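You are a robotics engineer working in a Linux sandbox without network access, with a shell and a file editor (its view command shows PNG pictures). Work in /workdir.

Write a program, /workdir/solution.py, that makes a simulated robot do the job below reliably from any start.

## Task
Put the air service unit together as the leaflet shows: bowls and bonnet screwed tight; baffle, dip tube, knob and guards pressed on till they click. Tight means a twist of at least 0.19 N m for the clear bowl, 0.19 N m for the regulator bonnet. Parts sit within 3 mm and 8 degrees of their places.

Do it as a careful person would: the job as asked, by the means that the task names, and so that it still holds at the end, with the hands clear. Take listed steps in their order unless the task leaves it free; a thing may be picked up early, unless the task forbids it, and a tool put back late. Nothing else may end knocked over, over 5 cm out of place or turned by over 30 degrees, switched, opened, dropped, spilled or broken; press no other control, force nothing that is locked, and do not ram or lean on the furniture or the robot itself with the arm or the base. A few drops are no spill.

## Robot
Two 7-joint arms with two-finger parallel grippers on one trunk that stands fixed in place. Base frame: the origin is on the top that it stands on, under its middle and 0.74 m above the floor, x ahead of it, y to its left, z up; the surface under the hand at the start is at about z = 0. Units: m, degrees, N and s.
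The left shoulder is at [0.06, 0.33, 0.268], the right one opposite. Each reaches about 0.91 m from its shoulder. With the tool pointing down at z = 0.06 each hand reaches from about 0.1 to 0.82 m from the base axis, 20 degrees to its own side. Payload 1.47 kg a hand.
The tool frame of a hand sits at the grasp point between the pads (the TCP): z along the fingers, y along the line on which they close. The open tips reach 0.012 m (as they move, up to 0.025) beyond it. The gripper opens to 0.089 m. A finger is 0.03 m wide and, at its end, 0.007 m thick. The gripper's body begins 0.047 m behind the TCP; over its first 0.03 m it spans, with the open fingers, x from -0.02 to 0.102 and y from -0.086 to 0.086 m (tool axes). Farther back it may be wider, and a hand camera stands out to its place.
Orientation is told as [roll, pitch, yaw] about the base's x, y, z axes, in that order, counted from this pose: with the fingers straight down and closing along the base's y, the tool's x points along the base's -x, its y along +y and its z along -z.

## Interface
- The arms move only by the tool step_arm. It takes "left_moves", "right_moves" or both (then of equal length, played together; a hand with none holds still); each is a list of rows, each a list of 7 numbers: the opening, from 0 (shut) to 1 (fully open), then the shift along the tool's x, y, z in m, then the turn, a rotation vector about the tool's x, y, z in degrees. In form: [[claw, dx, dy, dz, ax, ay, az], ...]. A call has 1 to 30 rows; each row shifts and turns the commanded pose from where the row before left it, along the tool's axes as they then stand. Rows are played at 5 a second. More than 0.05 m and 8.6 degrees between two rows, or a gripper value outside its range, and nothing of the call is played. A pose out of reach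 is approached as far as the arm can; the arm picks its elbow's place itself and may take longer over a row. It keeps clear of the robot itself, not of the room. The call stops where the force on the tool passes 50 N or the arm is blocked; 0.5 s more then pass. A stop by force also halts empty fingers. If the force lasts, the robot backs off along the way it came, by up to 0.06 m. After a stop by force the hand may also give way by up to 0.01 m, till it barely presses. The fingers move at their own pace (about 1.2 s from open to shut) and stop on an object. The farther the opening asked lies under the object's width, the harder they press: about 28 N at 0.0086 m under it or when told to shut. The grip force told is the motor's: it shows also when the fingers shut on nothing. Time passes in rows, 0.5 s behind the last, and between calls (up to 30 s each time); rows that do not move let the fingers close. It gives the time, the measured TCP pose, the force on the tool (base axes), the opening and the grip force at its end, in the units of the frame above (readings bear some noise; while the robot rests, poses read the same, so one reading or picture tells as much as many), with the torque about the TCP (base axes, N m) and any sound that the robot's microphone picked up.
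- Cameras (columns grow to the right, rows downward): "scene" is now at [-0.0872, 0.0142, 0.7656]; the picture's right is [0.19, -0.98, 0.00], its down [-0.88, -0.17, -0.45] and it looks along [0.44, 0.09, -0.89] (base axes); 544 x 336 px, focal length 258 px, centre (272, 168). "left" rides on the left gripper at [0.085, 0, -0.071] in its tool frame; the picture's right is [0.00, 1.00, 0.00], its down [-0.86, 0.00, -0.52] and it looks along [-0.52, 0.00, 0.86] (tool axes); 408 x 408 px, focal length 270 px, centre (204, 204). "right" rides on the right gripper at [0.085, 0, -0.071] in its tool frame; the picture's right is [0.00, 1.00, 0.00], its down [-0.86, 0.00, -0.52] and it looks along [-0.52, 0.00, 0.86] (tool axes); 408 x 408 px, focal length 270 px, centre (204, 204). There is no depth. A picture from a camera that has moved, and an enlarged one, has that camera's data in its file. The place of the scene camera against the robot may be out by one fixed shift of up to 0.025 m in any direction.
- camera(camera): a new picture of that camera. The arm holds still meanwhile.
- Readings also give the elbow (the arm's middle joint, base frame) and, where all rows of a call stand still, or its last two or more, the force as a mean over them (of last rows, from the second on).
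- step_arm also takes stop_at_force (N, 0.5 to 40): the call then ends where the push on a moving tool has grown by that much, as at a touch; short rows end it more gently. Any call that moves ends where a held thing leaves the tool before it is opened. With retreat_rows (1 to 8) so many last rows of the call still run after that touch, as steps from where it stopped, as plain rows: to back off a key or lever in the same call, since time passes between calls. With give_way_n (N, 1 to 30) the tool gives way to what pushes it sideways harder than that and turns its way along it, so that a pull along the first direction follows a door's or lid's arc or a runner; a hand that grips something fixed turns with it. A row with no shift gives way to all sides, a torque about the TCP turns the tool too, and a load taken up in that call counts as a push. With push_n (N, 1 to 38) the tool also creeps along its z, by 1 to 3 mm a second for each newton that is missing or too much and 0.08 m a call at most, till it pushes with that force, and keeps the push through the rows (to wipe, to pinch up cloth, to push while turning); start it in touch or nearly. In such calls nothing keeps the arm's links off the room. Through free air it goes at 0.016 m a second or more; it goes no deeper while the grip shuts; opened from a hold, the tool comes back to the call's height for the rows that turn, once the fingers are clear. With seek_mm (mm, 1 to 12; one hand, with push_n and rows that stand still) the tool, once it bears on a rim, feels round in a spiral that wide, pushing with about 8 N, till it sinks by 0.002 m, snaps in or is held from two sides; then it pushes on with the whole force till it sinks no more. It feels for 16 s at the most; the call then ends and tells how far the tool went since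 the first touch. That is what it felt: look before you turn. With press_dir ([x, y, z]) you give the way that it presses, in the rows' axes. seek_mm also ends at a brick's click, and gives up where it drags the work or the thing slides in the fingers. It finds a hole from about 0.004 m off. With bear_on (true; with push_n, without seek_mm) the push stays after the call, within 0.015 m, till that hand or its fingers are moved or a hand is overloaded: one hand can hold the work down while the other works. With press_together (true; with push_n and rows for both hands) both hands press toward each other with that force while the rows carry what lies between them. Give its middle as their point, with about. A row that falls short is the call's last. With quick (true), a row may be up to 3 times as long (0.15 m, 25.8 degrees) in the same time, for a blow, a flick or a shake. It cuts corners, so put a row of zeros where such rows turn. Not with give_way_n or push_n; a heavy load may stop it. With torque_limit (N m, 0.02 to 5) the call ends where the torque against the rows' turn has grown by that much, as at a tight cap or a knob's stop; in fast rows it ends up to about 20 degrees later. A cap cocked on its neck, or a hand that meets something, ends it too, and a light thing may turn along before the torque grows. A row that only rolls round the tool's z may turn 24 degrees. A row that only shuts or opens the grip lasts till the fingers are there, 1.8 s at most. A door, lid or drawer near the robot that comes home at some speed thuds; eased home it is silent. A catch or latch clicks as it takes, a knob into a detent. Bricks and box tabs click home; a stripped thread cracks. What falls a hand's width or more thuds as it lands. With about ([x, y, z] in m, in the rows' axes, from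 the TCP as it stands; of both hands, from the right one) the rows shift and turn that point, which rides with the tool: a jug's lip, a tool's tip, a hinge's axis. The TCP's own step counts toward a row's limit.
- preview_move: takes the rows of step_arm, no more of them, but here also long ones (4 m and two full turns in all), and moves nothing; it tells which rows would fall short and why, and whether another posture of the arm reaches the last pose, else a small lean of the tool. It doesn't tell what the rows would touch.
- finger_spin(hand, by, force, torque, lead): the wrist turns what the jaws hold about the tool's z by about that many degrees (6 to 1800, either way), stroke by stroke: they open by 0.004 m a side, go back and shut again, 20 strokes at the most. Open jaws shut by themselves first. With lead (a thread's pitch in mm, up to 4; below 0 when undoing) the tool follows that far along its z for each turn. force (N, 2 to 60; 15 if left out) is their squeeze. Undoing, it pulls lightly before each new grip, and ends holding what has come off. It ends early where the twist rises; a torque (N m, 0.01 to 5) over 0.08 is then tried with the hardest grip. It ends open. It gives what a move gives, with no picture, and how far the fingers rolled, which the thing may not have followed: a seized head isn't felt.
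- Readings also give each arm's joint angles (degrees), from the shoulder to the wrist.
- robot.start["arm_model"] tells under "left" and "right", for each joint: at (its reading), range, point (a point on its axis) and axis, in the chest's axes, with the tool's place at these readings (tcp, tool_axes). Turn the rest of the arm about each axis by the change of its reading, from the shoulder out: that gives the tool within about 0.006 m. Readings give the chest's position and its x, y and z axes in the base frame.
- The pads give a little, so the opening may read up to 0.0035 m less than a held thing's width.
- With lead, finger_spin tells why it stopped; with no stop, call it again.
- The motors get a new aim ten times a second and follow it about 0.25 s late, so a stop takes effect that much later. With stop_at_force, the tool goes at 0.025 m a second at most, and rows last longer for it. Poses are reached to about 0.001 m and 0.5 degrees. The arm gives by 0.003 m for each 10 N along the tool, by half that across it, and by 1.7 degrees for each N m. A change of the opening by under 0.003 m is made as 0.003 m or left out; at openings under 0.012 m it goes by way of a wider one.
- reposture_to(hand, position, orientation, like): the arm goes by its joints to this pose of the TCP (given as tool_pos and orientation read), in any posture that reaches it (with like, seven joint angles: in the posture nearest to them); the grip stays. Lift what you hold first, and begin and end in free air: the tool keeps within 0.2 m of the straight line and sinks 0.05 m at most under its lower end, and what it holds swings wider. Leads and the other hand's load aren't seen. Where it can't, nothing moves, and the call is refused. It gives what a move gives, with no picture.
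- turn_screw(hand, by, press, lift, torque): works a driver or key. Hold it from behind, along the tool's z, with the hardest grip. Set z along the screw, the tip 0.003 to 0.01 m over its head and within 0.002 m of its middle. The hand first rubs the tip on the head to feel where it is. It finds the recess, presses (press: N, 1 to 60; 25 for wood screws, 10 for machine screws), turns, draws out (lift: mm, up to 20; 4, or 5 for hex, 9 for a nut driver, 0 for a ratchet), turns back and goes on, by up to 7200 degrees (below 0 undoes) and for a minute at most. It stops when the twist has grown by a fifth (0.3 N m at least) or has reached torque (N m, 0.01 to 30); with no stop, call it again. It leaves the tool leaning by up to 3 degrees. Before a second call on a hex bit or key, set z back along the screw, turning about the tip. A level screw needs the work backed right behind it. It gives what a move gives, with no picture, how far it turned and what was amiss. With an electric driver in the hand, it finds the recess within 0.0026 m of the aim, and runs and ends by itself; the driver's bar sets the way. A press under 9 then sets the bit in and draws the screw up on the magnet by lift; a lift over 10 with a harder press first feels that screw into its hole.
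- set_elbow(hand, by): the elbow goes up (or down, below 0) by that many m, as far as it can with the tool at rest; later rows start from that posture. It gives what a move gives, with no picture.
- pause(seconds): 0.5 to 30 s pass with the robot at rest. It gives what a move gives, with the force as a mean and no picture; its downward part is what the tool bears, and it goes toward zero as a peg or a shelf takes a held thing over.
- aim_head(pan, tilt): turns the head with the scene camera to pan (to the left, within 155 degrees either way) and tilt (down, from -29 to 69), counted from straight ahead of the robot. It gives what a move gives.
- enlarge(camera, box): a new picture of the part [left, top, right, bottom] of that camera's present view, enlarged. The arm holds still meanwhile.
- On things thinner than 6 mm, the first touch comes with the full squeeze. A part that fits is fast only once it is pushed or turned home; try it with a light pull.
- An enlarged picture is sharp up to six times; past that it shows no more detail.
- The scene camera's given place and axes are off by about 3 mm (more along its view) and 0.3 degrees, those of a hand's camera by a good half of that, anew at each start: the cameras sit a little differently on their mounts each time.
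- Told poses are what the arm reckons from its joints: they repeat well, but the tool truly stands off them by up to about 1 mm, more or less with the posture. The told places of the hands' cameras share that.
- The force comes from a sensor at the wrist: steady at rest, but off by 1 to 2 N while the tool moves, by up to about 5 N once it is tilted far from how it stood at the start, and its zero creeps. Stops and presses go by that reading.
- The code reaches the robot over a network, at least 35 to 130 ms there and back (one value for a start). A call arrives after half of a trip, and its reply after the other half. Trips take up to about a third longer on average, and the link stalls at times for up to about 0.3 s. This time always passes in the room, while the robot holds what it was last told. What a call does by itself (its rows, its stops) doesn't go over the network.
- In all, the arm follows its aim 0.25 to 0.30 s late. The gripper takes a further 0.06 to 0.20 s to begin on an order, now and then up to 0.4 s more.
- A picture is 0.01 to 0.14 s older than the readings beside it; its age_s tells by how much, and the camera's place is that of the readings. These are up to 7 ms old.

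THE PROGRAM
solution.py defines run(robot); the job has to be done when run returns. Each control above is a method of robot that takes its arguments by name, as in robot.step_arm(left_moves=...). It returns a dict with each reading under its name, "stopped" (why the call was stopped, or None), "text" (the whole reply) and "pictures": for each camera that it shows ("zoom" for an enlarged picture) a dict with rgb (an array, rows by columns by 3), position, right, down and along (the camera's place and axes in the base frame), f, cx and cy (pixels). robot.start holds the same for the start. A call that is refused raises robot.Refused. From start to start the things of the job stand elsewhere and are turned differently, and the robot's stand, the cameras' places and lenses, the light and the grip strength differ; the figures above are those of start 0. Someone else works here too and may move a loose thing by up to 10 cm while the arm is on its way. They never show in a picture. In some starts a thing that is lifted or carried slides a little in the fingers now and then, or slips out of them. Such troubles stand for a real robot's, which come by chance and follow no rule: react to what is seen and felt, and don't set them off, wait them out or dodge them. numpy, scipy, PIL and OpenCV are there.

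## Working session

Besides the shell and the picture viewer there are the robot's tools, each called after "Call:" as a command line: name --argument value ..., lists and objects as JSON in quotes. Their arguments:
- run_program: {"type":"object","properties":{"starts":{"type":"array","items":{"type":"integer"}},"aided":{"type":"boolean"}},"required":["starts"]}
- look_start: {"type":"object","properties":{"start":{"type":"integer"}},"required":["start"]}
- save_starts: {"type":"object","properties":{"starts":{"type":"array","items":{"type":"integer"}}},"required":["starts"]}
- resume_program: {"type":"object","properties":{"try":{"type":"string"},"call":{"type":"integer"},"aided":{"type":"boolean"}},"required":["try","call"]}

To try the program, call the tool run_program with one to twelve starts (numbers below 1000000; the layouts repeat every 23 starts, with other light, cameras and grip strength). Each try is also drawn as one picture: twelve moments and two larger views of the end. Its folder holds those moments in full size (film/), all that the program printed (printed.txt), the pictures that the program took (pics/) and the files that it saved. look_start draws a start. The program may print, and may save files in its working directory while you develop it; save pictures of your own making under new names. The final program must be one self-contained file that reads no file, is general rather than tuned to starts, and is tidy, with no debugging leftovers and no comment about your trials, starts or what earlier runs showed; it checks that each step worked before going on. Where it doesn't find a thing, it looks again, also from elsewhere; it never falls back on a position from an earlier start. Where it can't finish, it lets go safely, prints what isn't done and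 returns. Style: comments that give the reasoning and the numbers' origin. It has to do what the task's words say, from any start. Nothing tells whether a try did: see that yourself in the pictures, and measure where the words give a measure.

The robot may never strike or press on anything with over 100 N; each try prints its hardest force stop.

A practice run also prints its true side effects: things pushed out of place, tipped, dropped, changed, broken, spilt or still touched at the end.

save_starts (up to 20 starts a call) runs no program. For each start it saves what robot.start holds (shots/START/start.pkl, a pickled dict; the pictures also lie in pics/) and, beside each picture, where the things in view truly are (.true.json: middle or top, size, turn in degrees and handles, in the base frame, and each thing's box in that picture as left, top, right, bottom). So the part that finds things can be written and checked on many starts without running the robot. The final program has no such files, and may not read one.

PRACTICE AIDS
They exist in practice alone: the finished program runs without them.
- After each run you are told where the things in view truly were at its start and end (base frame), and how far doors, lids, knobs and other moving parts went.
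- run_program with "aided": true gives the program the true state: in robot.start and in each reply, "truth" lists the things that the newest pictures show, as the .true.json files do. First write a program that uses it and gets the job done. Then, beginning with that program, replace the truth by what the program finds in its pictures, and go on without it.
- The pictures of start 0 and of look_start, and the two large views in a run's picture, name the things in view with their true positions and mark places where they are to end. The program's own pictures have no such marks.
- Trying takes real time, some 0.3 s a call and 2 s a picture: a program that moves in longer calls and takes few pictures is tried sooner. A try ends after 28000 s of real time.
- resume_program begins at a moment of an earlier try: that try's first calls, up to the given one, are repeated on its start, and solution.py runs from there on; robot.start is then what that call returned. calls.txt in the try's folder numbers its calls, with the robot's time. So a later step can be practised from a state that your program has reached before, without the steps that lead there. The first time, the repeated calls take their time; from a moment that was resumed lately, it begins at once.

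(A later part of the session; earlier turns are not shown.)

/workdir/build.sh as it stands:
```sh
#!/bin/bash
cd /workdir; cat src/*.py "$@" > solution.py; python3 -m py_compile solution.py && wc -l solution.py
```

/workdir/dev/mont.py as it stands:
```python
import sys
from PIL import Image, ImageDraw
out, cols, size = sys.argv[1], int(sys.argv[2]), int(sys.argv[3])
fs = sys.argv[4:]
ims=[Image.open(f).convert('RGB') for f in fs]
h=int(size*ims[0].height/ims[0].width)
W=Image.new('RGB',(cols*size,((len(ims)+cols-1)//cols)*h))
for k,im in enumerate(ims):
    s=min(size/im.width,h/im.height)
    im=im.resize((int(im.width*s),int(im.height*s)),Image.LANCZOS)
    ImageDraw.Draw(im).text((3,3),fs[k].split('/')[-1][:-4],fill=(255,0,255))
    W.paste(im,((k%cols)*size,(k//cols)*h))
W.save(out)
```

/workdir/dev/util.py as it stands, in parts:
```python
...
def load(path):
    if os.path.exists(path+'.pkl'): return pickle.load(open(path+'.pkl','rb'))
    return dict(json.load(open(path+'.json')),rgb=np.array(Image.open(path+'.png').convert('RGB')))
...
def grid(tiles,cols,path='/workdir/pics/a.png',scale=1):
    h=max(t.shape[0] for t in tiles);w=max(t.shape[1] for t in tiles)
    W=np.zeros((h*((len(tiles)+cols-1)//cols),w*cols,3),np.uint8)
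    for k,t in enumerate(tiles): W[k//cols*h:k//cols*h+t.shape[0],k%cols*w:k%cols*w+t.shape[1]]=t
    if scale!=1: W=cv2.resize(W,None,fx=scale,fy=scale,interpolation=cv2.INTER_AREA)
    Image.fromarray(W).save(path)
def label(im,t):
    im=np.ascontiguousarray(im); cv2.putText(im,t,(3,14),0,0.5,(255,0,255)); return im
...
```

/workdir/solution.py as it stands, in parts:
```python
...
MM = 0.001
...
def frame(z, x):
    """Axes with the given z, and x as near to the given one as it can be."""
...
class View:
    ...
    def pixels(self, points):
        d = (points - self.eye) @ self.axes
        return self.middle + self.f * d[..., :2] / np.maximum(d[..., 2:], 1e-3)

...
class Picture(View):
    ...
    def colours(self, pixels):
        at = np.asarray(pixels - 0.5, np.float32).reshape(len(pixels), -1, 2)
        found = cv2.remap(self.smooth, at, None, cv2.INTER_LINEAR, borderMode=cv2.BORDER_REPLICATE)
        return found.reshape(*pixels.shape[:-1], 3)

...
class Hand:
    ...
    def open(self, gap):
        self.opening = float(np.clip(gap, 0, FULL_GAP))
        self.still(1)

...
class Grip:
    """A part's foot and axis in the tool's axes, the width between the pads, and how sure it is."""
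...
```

```bash
cd /workdir && cut -c1-330 runs/023_start1/printed.txt | head -150
```

```text
#411 plan bowl left 2.8945 45 -45 [53.65, 0.0, 65.79] 44.0000 [19.37, 8.66, 0.0, 132.9, 60.46, 54.15, -130.11]
#416 measure bowl [0.43, 1.17, 0.0] 0.1877 0.8939 [406.15, -23.16, 22.0]
#418 measure bowl [-0.2747, -0.0527, 0.0] 0.2185 0.9074 [405.87, -23.22, 22.0]
#420 gripped bowl 44.0000 44.0000 22.0 [-0.4132, 0.3111, 0.1146] [0.2, 0.3, -0.4]
#421 in hand bowl [-0.2204, 0.0423, 0.4681] 0.9075 0.9186 44.0000 TRUE [0.3, -0.9, 0.4] tilt 90/90
#423 in hand bowl [-0.2377, -0.0062, 0.4667] 1.1899 0.8401 44.0000 TRUE [0.5, -0.8, 0.1] tilt 90/90
#426 in hand bowl [-0.4, 0.15, 1.41] 1.4187 0.8667 44.0000 TRUE [0.5, -0.1, -0.6] tilt 1/0
#429    ~ step_arm 685.7000 [0.3376, 0.2726, 0.0855] F [0.3, 0.3, 0.0] gap 0.0440 row 10 (left hand): FORCE []
#429 put down bowl [-0.1836, 0.7034, 0.7709] [0.3, 0.3, 0.0]
#431 plan bowl left 0.2217 0 None [0.0, 0.0, 76.14] 44.0000 [10.01, -34.16, 0.0, 158.13, -0.01, 56.03, -5.0]
#435 measure bowl [0.358, 0.085, 0.0] 0.0000 0.8638 [338.17, 281.09, 0.0]
#437 measure bowl [0.354, 0.2195, 0.0] 0.0000 0.7983 [338.53, 281.31, 0.0]
#439 gripped bowl 43.1000 44.0000 21.2 [-0.5274, -0.1072, -0.4416] [0.2, -0.2, -0.7]
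#440 in hand bowl [-0.7501, 0.0633, 0.4275] 0.2070 0.8353 43.1000 TRUE [-0.6, 0.2, -0.5] tilt 0/0
#442 in hand bowl [-0.8438, 0.0953, 0.6398] 0.3967 0.8468 43.1000 TRUE [-0.6, -0.1, -0.5] tilt 0/0
#444 in hand bowl [-0.5409, 0.0859, 0.3653] 0.1696 0.8985 43.1000 TRUE [-0.7, 0.0, 0.6] tilt 0/0
#447 lowered bowl [0.07, -0.87, 6.34] [0.1, -2.4, 0.3] [0.0, -0.01, -0.01]
#448    TRUE clear bowl [348.0, 28.0, 112.0] [62.0, 161.0] 0 -155.0000
#449    ~ finger_spin 741.9000 [0.3478, 0.0285, 0.1368] F [0.0, 0.2, -0.6] gap 0.0645  ['fingers rolled: 360.0', 'strokes: 4']
#450    TRUE clear bowl [348.0, 28.0, 110.0] [60.0, 159.0] 0 -155.0000
#450 spun [0.07, -1.17, 5.04] ['stopped', 'text', 'clock', 'left_tool_pos', 'left_orientation', 'left_force', 'left_mean force', 'left_moment', 'left_finger_gap', 'left_grip_force', 'left_joint angles', 'left_elbow', 'right_tool_pos', 'right_orientation', 'right_force', 'right_mean force', 'right_moment', 'right_finger_gap', 'ri
#451    ~ finger_spin 771.6000 [0.3484, 0.0284, 0.1356] F [0.3, 0.2, -0.7] gap 0.0645  ['fingers rolled: 360.0', 'strokes: 4']
#452    TRUE clear bowl [348.0, 28.0, 108.0] [58.0, 157.0] 0 -155.0000
#452 spun [0.67, -1.27, 3.84] ['stopped', 'text', 'clock', 'left_tool_pos', 'left_orientation', 'left_force', 'left_mean force', 'left_moment', 'left_finger_gap', 'left_grip_force', 'left_joint angles', 'left_elbow', 'right_tool_pos', 'right_orientation', 'right_force', 'right_mean force', 'right_moment', 'right_finger_gap', 'ri
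#453    ~ finger_spin 810.3000 [0.3482, 0.0284, 0.1339] F [0.0, 0.3, -0.6] gap 0.0645 the twist at the wrist rose to the torque asked for ['fingers rolled: 321.0', 'strokes: 5', 'stopped: the twist at the wrist rose to the torque asked for']
#454    TRUE clear bowl [348.0, 28.0, 106.0] [56.0, 155.0] 0 -153.0000
#454 spun [0.47, -1.27, 2.14] ['stopped', 'text', 'clock', 'left_tool_pos', 'left_orientation', 'left_force', 'left_mean force', 'left_moment', 'left_finger_gap', 'left_grip_force', 'left_joint angles', 'left_elbow', 'right_tool_pos', 'right_orientation', 'right_force', 'right_mean force', 'right_moment', 'right_finger_gap', 'ri
#457    TRUE clear bowl [348.0, 28.0, 106.0] [56.0, 155.0] 0 -153.0000
#457 plan bowl left 1.7574 -30 60 [-26.43, 0.0, 26.39] 44.0000 [65.77, 22.07, 0.0, 105.35, 1.51, 82.55, 2.4]
#462 measure bowl [3.46, 2.28, 0.0] 3.9025 0.9752 [213.74, -21.56, 22.0]
#464 measure bowl [0.0876, 0.3547, 0.0] 0.0097 0.9260 [213.83, -21.2, 22.0]
#466 gripped bowl 44.0000 44.0000 22.5 [-0.5163, -0.3589, -0.1393] [0.1, 0.5, -0.2]
#467 in hand bowl [0.2309, -0.1199, -0.513] 0.2274 0.9190 44.0000 TRUE [0.8, 0.3, -0.7] tilt 90/90
#468    ~ step_arm 826.6000 [0.2277, -0.0546, 0.1211] F [0.0, 0.6, -1.0] gap 0.0343 row 6 (left hand): the held thing left the tool; the commanded pose is now the measured one []
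#468 TROUBLE the bowl slipped out of the fingers
#474 identify [0.2086, -0.0255, 0.01] 0.0598 0.8100 bowl [0.1943, 0.0147, 0.022] [0.2778, -0.9606, 0.0] True
#474 plan bowl left 1.0540 -30 60 [-38.43, 0.0, 36.39] 44.0000 [69.21, 17.17, 0.0, 112.06, -2.36, 80.69, -3.67]
#480 measure bowl [-3.15, -0.23, -0.0] 5.6764 0.9286 [191.12, 14.43, 22.0]
#482 measure bowl [-0.8174, -0.0719, 0.0] 0.3328 0.9309 [190.31, 14.36, 22.0]
#484 gripped bowl 44.0000 44.0000 25.8 [-0.0051, -0.177, 0.1005] [0.1, 0.6, -0.4]
#485 in hand bowl [0.1832, 0.0429, -0.4214] 0.0582 0.9529 44.0000 TRUE [1.2, 0.5, -0.8] tilt 90/90
#487 in hand bowl [0.2858, 0.0285, -0.3798] 0.1749 0.9418 44.0000 TRUE [1.5, 0.3, -1.2] tilt 90/90
#490 in hand bowl [0.0836, 0.0434, -0.5118] 0.0246 0.9377 44.0000 TRUE [0.6, -0.1, 0.4] tilt 0/0
#493    ~ step_arm 864.6000 [0.1299, -0.1268, 0.0509] F [0.3, 0.4, -0.2] gap 0.0440 row 10 (left hand): FORCE []
#493 put down bowl [1.08, -0.88, -0.79] [0.3, 0.4, -0.2]
#495 plan bowl left 0.7240 0 None [0.0, 0.0, 76.14] 44.0000 [82.52, 1.36, 0.0, 126.1, -0.0, 52.53, -82.49]
#500 measure bowl [-0.4353, 0.1442, -0.0] 0.0000 0.9449 [118.61, -120.48, -0.0]
#502 measure bowl [0.2456, 0.3574, 0.0] 0.0000 0.9251 [118.85, -120.12, -0.0]
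#504 gripped bowl 44.0000 44.0000 22.1 [0.1485, -0.5753, -0.7416] [0.0, 0.5, 0.1]
#505 in hand bowl [-0.1584, -0.0105, 0.5421] 0.1259 0.9235 44.0000 TRUE [0.1, -0.3, -0.5] tilt 0/0
#507 in hand bowl [-0.3254, 0.0643, 0.9661] 0.8327 0.8810 44.0000 TRUE [0.2, 0.0, 0.5] tilt 0/0
#511 in hand bowl [-0.1895, 0.1206, 0.9588] 0.9390 0.9240 44.0000 TRUE [0.0, -0.7, 0.3] tilt 0/0
#514 lowered bowl [0.09, -0.15, 7.63] [0.1, 1.0, -0.8] [-0.03, 0.02, 0.01]
#515    TRUE clear bowl [348.0, -149.0, 113.0] [63.0, 163.0] 0 10.0000
#516    ~ finger_spin 925.5000 [0.3482, -0.1474, 0.1372] F [0.0, 0.3, -0.9] gap 0.0649  ['fingers rolled: 360.0', 'strokes: 3']
#517    TRUE clear bowl [348.0, -148.0, 110.0] [60.0, 159.0] 0 11.0000
#517 spun [0.19, 0.65, 5.73] ['stopped', 'text', 'clock', 'left_tool_pos', 'left_orientation', 'left_force', 'left_mean force', 'left_moment', 'left_finger_gap', 'left_grip_force', 'left_joint angles', 'left_elbow', 'right_tool_pos', 'right_orientation', 'right_force', 'right_mean force', 'right_moment', 'right_finger_gap', 'rig
#518    ~ finger_spin 955.9000 [0.3487, -0.1475, 0.1356] F [-0.3, 0.1, -0.9] gap 0.0649  ['fingers rolled: 360.0', 'strokes: 4']
#519    TRUE clear bowl [348.0, -148.0, 108.0] [58.0, 157.0] 0 10.0000
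#519 spun [0.69, 0.55, 4.13] ['stopped', 'text', 'clock', 'left_tool_pos', 'left_orientation', 'left_force', 'left_mean force', 'left_moment', 'left_finger_gap', 'left_grip_force', 'left_joint angles', 'left_elbow', 'right_tool_pos', 'right_orientation', 'right_force', 'right_mean force', 'right_moment', 'right_finger_gap', 'rig
#520    ~ finger_spin 987.1000 [0.3486, -0.1471, 0.1349] F [0.0, 0.5, -0.8] gap 0.0649  ['fingers rolled: 360.0', 'strokes: 4']
#521    TRUE clear bowl [348.0, -148.0, 106.0] [56.0, 155.0] 0 10.0000
#521 spun [0.59, 0.95, 3.43] ['stopped', 'text', 'clock', 'left_tool_pos', 'left_orientation', 'left_force', 'left_mean force', 'left_moment', 'left_finger_gap', 'left_grip_force', 'left_joint angles', 'left_elbow', 'right_tool_pos', 'right_orientation', 'right_force', 'right_mean force', 'right_moment', 'right_finger_gap', 'rig
#522    ~ finger_spin 1002.1000 [0.3478, -0.148, 0.135] F [-0.2, 0.4, -1.1] gap 0.0656 the twist at the wrist rose to the torque asked for ['fingers rolled: 41.0', 'strokes: 2', 'stopped: the twist at the wrist rose to the torque asked for']
#523    TRUE clear bowl [348.0, -148.0, 106.0] [56.0, 155.0] 0 -44.0000
#523 spun [-0.21, 0.05, 3.53] ['stopped', 'text', 'clock', 'left_tool_pos', 'left_orientation', 'left_force', 'left_mean force', 'left_moment', 'left_finger_gap', 'left_grip_force', 'left_joint angles', 'left_elbow', 'right_tool_pos', 'right_orientation', 'right_force', 'right_mean force', 'right_moment', 'right_finger_gap', 'ri
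#526    TRUE clear bowl [348.0, -148.0, 106.0] [56.0, 155.0] 0 -44.0000
#526 plan guard right 1.1603 -30 60 [-28.43, 0.0, 28.89] 51.2000 [55.18, 32.42, 0.0, 98.96, -33.65, 25.59, -123.76]
#532 measure guard [-0.4423, -0.1969, 0.0] 0.1335 0.8571 [500.04, 233.83, 25.6]
#534 measure guard [0.248, 0.3469, 0.0] 0.0396 0.9532 [500.29, 234.17, 25.6]
#536 gripped guard 51.3000 51.2000 21.3 [0.87, -0.55, 1.5] [0.1, -0.4, 0.4]
#537 in hand guard [-0.0619, 0.1866, 0.1269] 0.0646 0.9380 51.3000 TRUE [-0.1, -0.1, -0.3] tilt 90/90
#539 in hand guard [0.4616, 0.0263, 0.1776] 0.4355 0.0243 50.8000 TRUE?
#540    ~ reposture_to 1026.7000 [0.4655, 0.2159, 0.1274] F [0.1, -0.4, 0.4] gap 0.0425 stopped (right hand): the held thing left the tool; the commanded pose is now the measured one []
#540 TROUBLE the right arm was stopped on its way
#545 identify [0.4709, 0.219, 0.01] 0.0447 0.9751 guard [0.4444, 0.2045, 0.0256] [0.8921, 0.4518, 0.0] True
#545 plan guard right 1.1676 -30 60 [-28.43, 0.0, 28.89] 51.2000 [55.0, 32.39, 0.0, 99.07, -33.45, 25.34, -124.31]
#551 measure guard [0.1094, -0.1829, -0.0] 0.2749 0.8632 [501.61, 233.24, 25.6]
#553 measure guard [-0.0689, -0.3744, 0.0] 0.0948 0.9622 [501.54, 232.87, 25.6]
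#555 gripped guard 51.3000 51.2000 27.0 [0.5265, 0.1544, -0.0987] [0.2, -0.3, 0.5]
#556 in hand guard [-0.0759, 0.057, 0.1389] 0.0809 0.8978 51.3000 TRUE [-1.2, 0.0, 0.2] tilt 90/90
#558 in hand guard [-0.1589, 0.0912, 0.2455] 0.1271 0.9059 51.3000 TRUE [-0.6, -0.1, 0.2] tilt 90/90
#559 REFUSED reposture_to was refused: it found no way there; nothing moved {'hand': 'right', 'position': [0.42702730701558034, 0.26050096216078483, 0.1285726199344603], 'orientation': [0.0, 59.999999999999986, 180.0], 'like': [71.77405406950618, 43.47240353851173, 0.0, 86.20846689127018, -75.5572881000867, 58.15246986130342, 12
#562 in hand guard [-0.3047, 0.0719, 0.203] 0.2396 0.9553 51.3000 TRUE [0.5, 0.3, 0.0] tilt 180/0
#565    ~ step_arm 1065.5000 [0.4272, 0.2604, 0.0386] F [0.2, -0.5, 1.0] gap 0.0513 row 10 (right hand): FORCE []
#565 put down guard [0.1727, -0.101, 0.0274] [0.2, -0.5, 1.0]
#567 plan guard left 0.0838 0 None [0.0, 0.0, 63.14] 51.2000 [10.45, -10.36, 0.0, 141.29, -0.0, 49.07, 40.45]
#574 measure guard [-0.4759, 0.5116, 0.0] 0.0000 0.9913 [437.42, 260.82, 0.0]
#576 measure guard [0.5764, -0.0446, 0.0] 0.0000 1.0000 [438.0, 260.77, 0.0]
#578 gripped guard 50.8000 51.2000 23.7 [0.2993, 0.9267, -0.2351] [-0.1, 0.8, -0.7]
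#579 in hand guard [0.235, 0.0487, -0.5205] 0.2350 0.9589 50.8000 TRUE [0.0, 0.4, 0.0] tilt 180/0
#581 in hand guard [0.2686, 0.1202, -0.5427] 0.2085 0.9616 50.8000 TRUE [0.5, 0.3, 0.0] tilt 180/0
#584 in hand guard [0.1816, 0.1243, -0.5045] 0.2482 0.9315 50.8000 TRUE [-0.5, 0.7, -0.1] tilt 180/0
#587    ~ step_arm 1104.7000 [0.3491, 0.029, 0.12] F [0.1, 0.4, -1.0] gap 0.0508 row 26 (left hand): FORCE []
#587 lowered guard [0.75, -0.2, 1.03] [0.1, 0.4, -1.0] [-0.07, 0.01, 0.0]
#588    TRUE bowl guard [348.0, 28.0, 89.0] [57.0, 121.0] 180 180.0000
#589 gpress 10 [0.946, -0.6033, 0.8315] [-2.8, 2.3, 10.5]
#590    TRUE bowl guard [349.0, 28.0, 89.0] [57.0, 121.0] 180 180.0000
#591 gpress 14 [0.546, -0.6033, 0.3315] [-1.2, 1.1, 12.4]
#592    TRUE bowl guard [348.0, 28.0, 89.0] [57.0, 121.0] 180 179.0000
#593    ~ step_arm 1111.5000 [0.3486, 0.0292, 0.1119] F [-2.1, 1.9, 13.1] gap 0.0499  ['heard: snap']
#593 gpress 18 [0.25, -0.0, -7.07] [-2.1, 1.9, 13.1]
#594    TRUE bowl guard [348.0, 28.0, 88.0] [56.0, 120.0] 180 176.0000
#597    TRUE bowl guard [348.0, 28.0, 88.0] [56.0, 120.0] 180 176.0000
#597 plan guard left 1.5356 -15 75 [-50.48, 0.0, 25.57] 51.2000 [39.78, -20.32, 0.0, 153.14, 2.21, 62.08, 6.28]
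#602 measure guard [0.3526, 0.7112, 0.0] 0.0415 0.9588 [209.8, 187.54, 25.6]
#604 measure guard [0.0169, -0.1916, 0.0] 0.1009 0.9911 [209.82, 187.34, 25.6]
#606 gripped guard 51.3000 51.2000 23.1 [0.3532, 0.7192, 0.3671] [0.1, 0.9, -0.2]
#607 in hand guard [-0.3583, 0.1527, -0.3693] 0.2471 0.9734 51.3000 TRUE [0.1, 1.0, -0.4] tilt 90/90
#608    ~ step_arm 1128.8000 [0.2565, 0.1583, 0.1205] F [-0.1, 0.7, -1.2] gap 0.0416 row 6 (left hand): the held thing left the tool; the commanded pose is now the measured one []
#608 TROUBLE the guard slipped out of the fingers
#611 identify [0.2307, 0.161, 0.01] 0.0398 0.7870 guard [0.2377, 0.159, -0.0] [0.0, 0.0, 1.0] True
#611 plan guard right 0.1445 0 None [0.0, 0.0, 63.14] 51.2000 [70.0, 14.04, 0.0, 112.15, -0.0, 53.81, -65.0]
#617 measure guard [0.3003, 0.4779, 0.0] 0.0000 0.9794 [237.99, 159.43, -0.0]
#619 measure guard [-0.1496, -0.07, 0.0] 0.0000 0.9594 [237.84, 159.36, -0.0]
#621 gripped guard 51.3000 51.2000 21.7 [-0.0417, -0.1647, -0.4351] [0.3, 0.2, 1.1]
#622 in hand guard [0.0766, -0.028, 0.3191] 1.1354 0.9348 51.3000 TRUE [-0.4, 0.0, 0.0] tilt 180/0
#624 in hand guard [-0.0188, -0.018, 0.2639] 0.7722 0.9212 51.3000 TRUE [-0.5, 0.2, 0.3] tilt 180/0
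#627 in hand guard [-0.0355, -0.0534, 0.3743] 1.0291 0.9212 51.3000 TRUE [0.3, -0.3, 0.4] tilt 180/0
#630    ~ step_arm 1165.7000 [0.3484, -0.1485, 0.1204] F [-0.1, 0.0, 1.2] gap 0.0513 row 26 (right hand): FORCE []
#630 lowered guard [0.34, 0.33, 1.94] [-0.1, 0.0, 1.2] [-0.02, 0.0, -0.01]
#631    TRUE bowl guard [348.0, -148.0, 89.0] [57.0, 122.0] 180 135.0000
#632 gpress 10 [0.44, 0.63, 1.74] [-1.4, -0.7, 8.9]
#633    TRUE bowl guard [349.0, -148.0, 89.0] [57.0, 121.0] 180 135.0000
#634 gpress 14 [0.64, 0.73, 1.44] [-2.2, -0.3, 12.3]
#635    TRUE bowl guard [349.0, -148.0, 89.0] [57.0, 121.0] 180 135.0000
#636 gpress 18 [0.74, 0.73, -4.56] [-1.8, -1.8, 14.6]
#637    TRUE bowl guard [349.0, -148.0, 89.0] [57.0, 121.0] 180 135.0000
#638 gpress 22 [0.64, 0.73, -10.16] [-1.8, -0.6, 21.3]
#639    TRUE bowl guard [349.0, -148.0, 89.0] [57.0, 121.0] 180 136.0000
#642    TRUE bowl guard [348.0, -148.0, 89.0] [57.0, 121.0] 180 136.0000
```

```bash
cd /workdir && ls runs/023_start1 runs/023_start1/film; ls runs/023_start1/pics | tail -20
```

```text
runs/023_start1:
b474.pkl
b545.pkl
b611.pkl
calls.txt
film
film.png
k421.pkl
k421.png
k423.pkl
k423.png
k426.pkl
k426.png
k440.pkl
k440.png
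k442.pkl
k442.png
k444.pkl
k444.png
k467.pkl
k467.png
k485.pkl
k485.png
k487.pkl
k487.png
k490.pkl
k490.png
k505.pkl
k505.png
k507.pkl
k507.png
k511.pkl
k511.png
k537.pkl
k537.png
k539.pkl
k539.png
k556.pkl
k556.png
k558.pkl
k558.png
k562.pkl
k562.png
k579.pkl
k579.png
k581.pkl
k581.png
k584.pkl
k584.png
k607.pkl
k607.png
k622.pkl
k622.png
k624.pkl
k624.png
k627.pkl
k627.png
pics
printed.txt
solution.py
state411.pkl
state448.pkl
state457.pkl
state515.pkl
state526.pkl
state588.pkl
state597.pkl
state631.pkl

runs/023_start1/film:
00_613s.png
01_648s.png
02_683s.png
03_742s.png
04_810s.png
05_857s.png
06_926s.png
07_987s.png
08_1040s.png
09_1099s.png
10_1160s.png
11_1181s.png
680_zoom.json
680_zoom.png
683_zoom.json
683_zoom.png
685_zoom.json
685_zoom.png
688_zoom.json
688_zoom.png
693_right.json
693_right.png
695_right.json
695_right.png
697_right.json
697_right.png
699_right.json
699_right.png
701_right.json
701_right.png
704_zoom.json
704_zoom.png
```

```bash
cd /workdir
python3 dev/mont.py pics/a.png 4 400 runs/023_start1/k537.png runs/023_start1/k539.png runs/023_start1/k562.png runs/023_start1/k579.png runs/023_start1/k584.png runs/023_start1/k607.png runs/023_start1/k444.png runs/023_start1/pics/704_zoom.png
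```

```text
(no output)
```

View /workdir/pics/a.png

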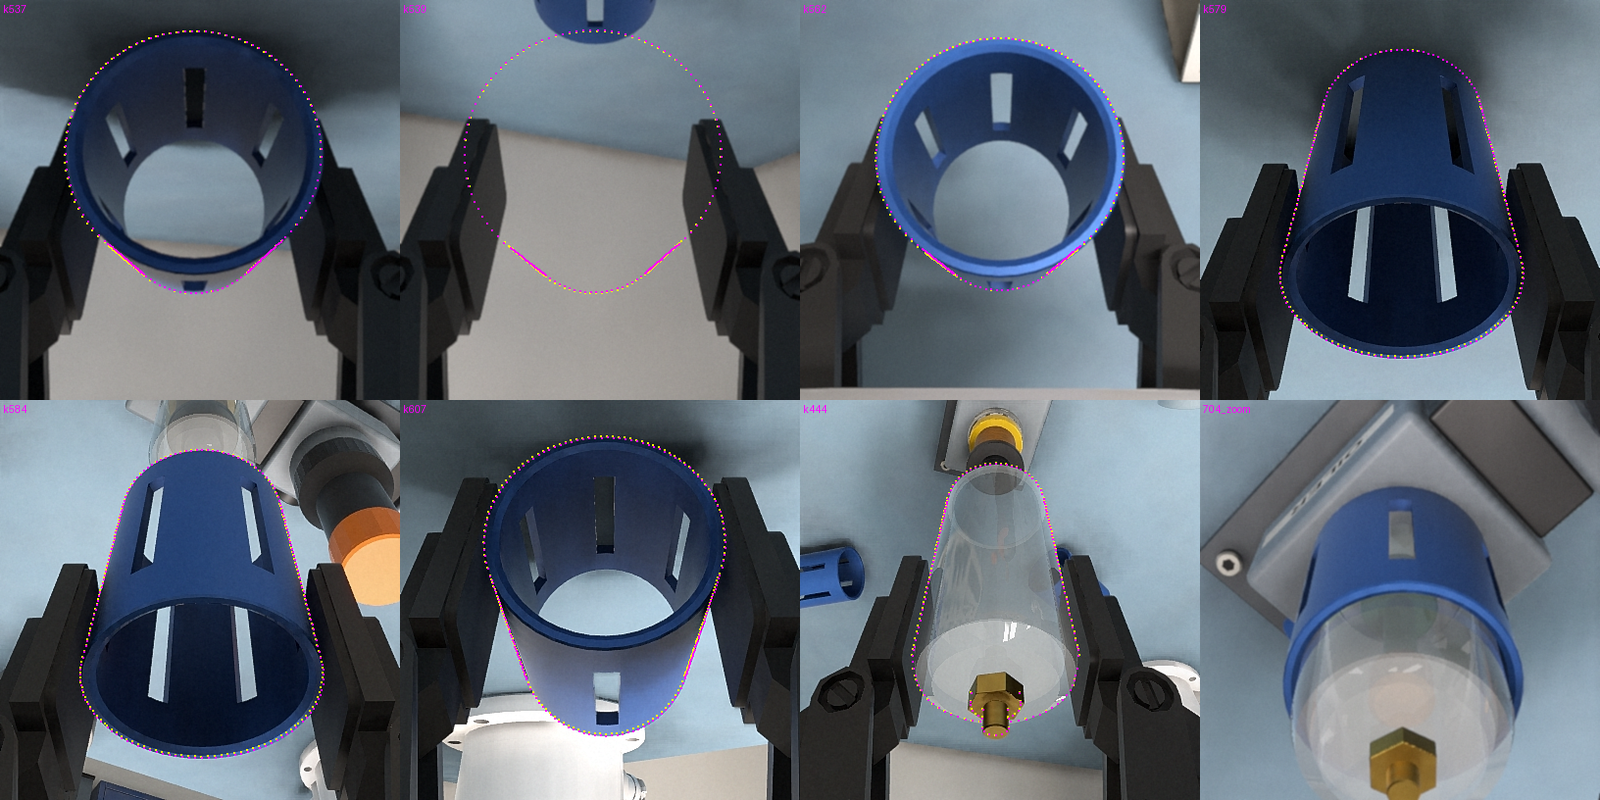

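```bash
cd /workdir && cat > /tmp/g.py <<'EOF'
exec(open('/workdir/solution.py').read()); exec(open('/workdir/dev/util.py').read())
tiles=[]
for n in (579,622,607,537):
    d=pickle.load(open('/workdir/runs/023_start1/k%d.pkl'%n,'rb')); pic=Picture(d['told']); g=Grip(**d['grip'])
    ax=frame(g.axis,pic.eye-g.base)
    for r in (0.0256,0.0226):
        a=np.radians(np.linspace(-80,80,300))+(0 if r>0.025 else np.pi); h=np.linspace(0.066,-0.002,340)
        P=g.base+h[:,None,None]*g.axis+r*(np.cos(a)[:,None]*ax[:,0]+np.sin(a)[:,None]*ax[:,1])
        im=np.clip(pic.colours(pic.pixels(P))*1.5,0,255).astype(np.uint8)
        for k in range(0,65,8): im[int((0.066-k*MM)/0.068*339),:8]=(255,0,0)
        tiles.append(label(im,'%d %s'%(n,r)))
grid(tiles,4)
EOF
python3 /tmp/g.py
```

```text
(no output)
```

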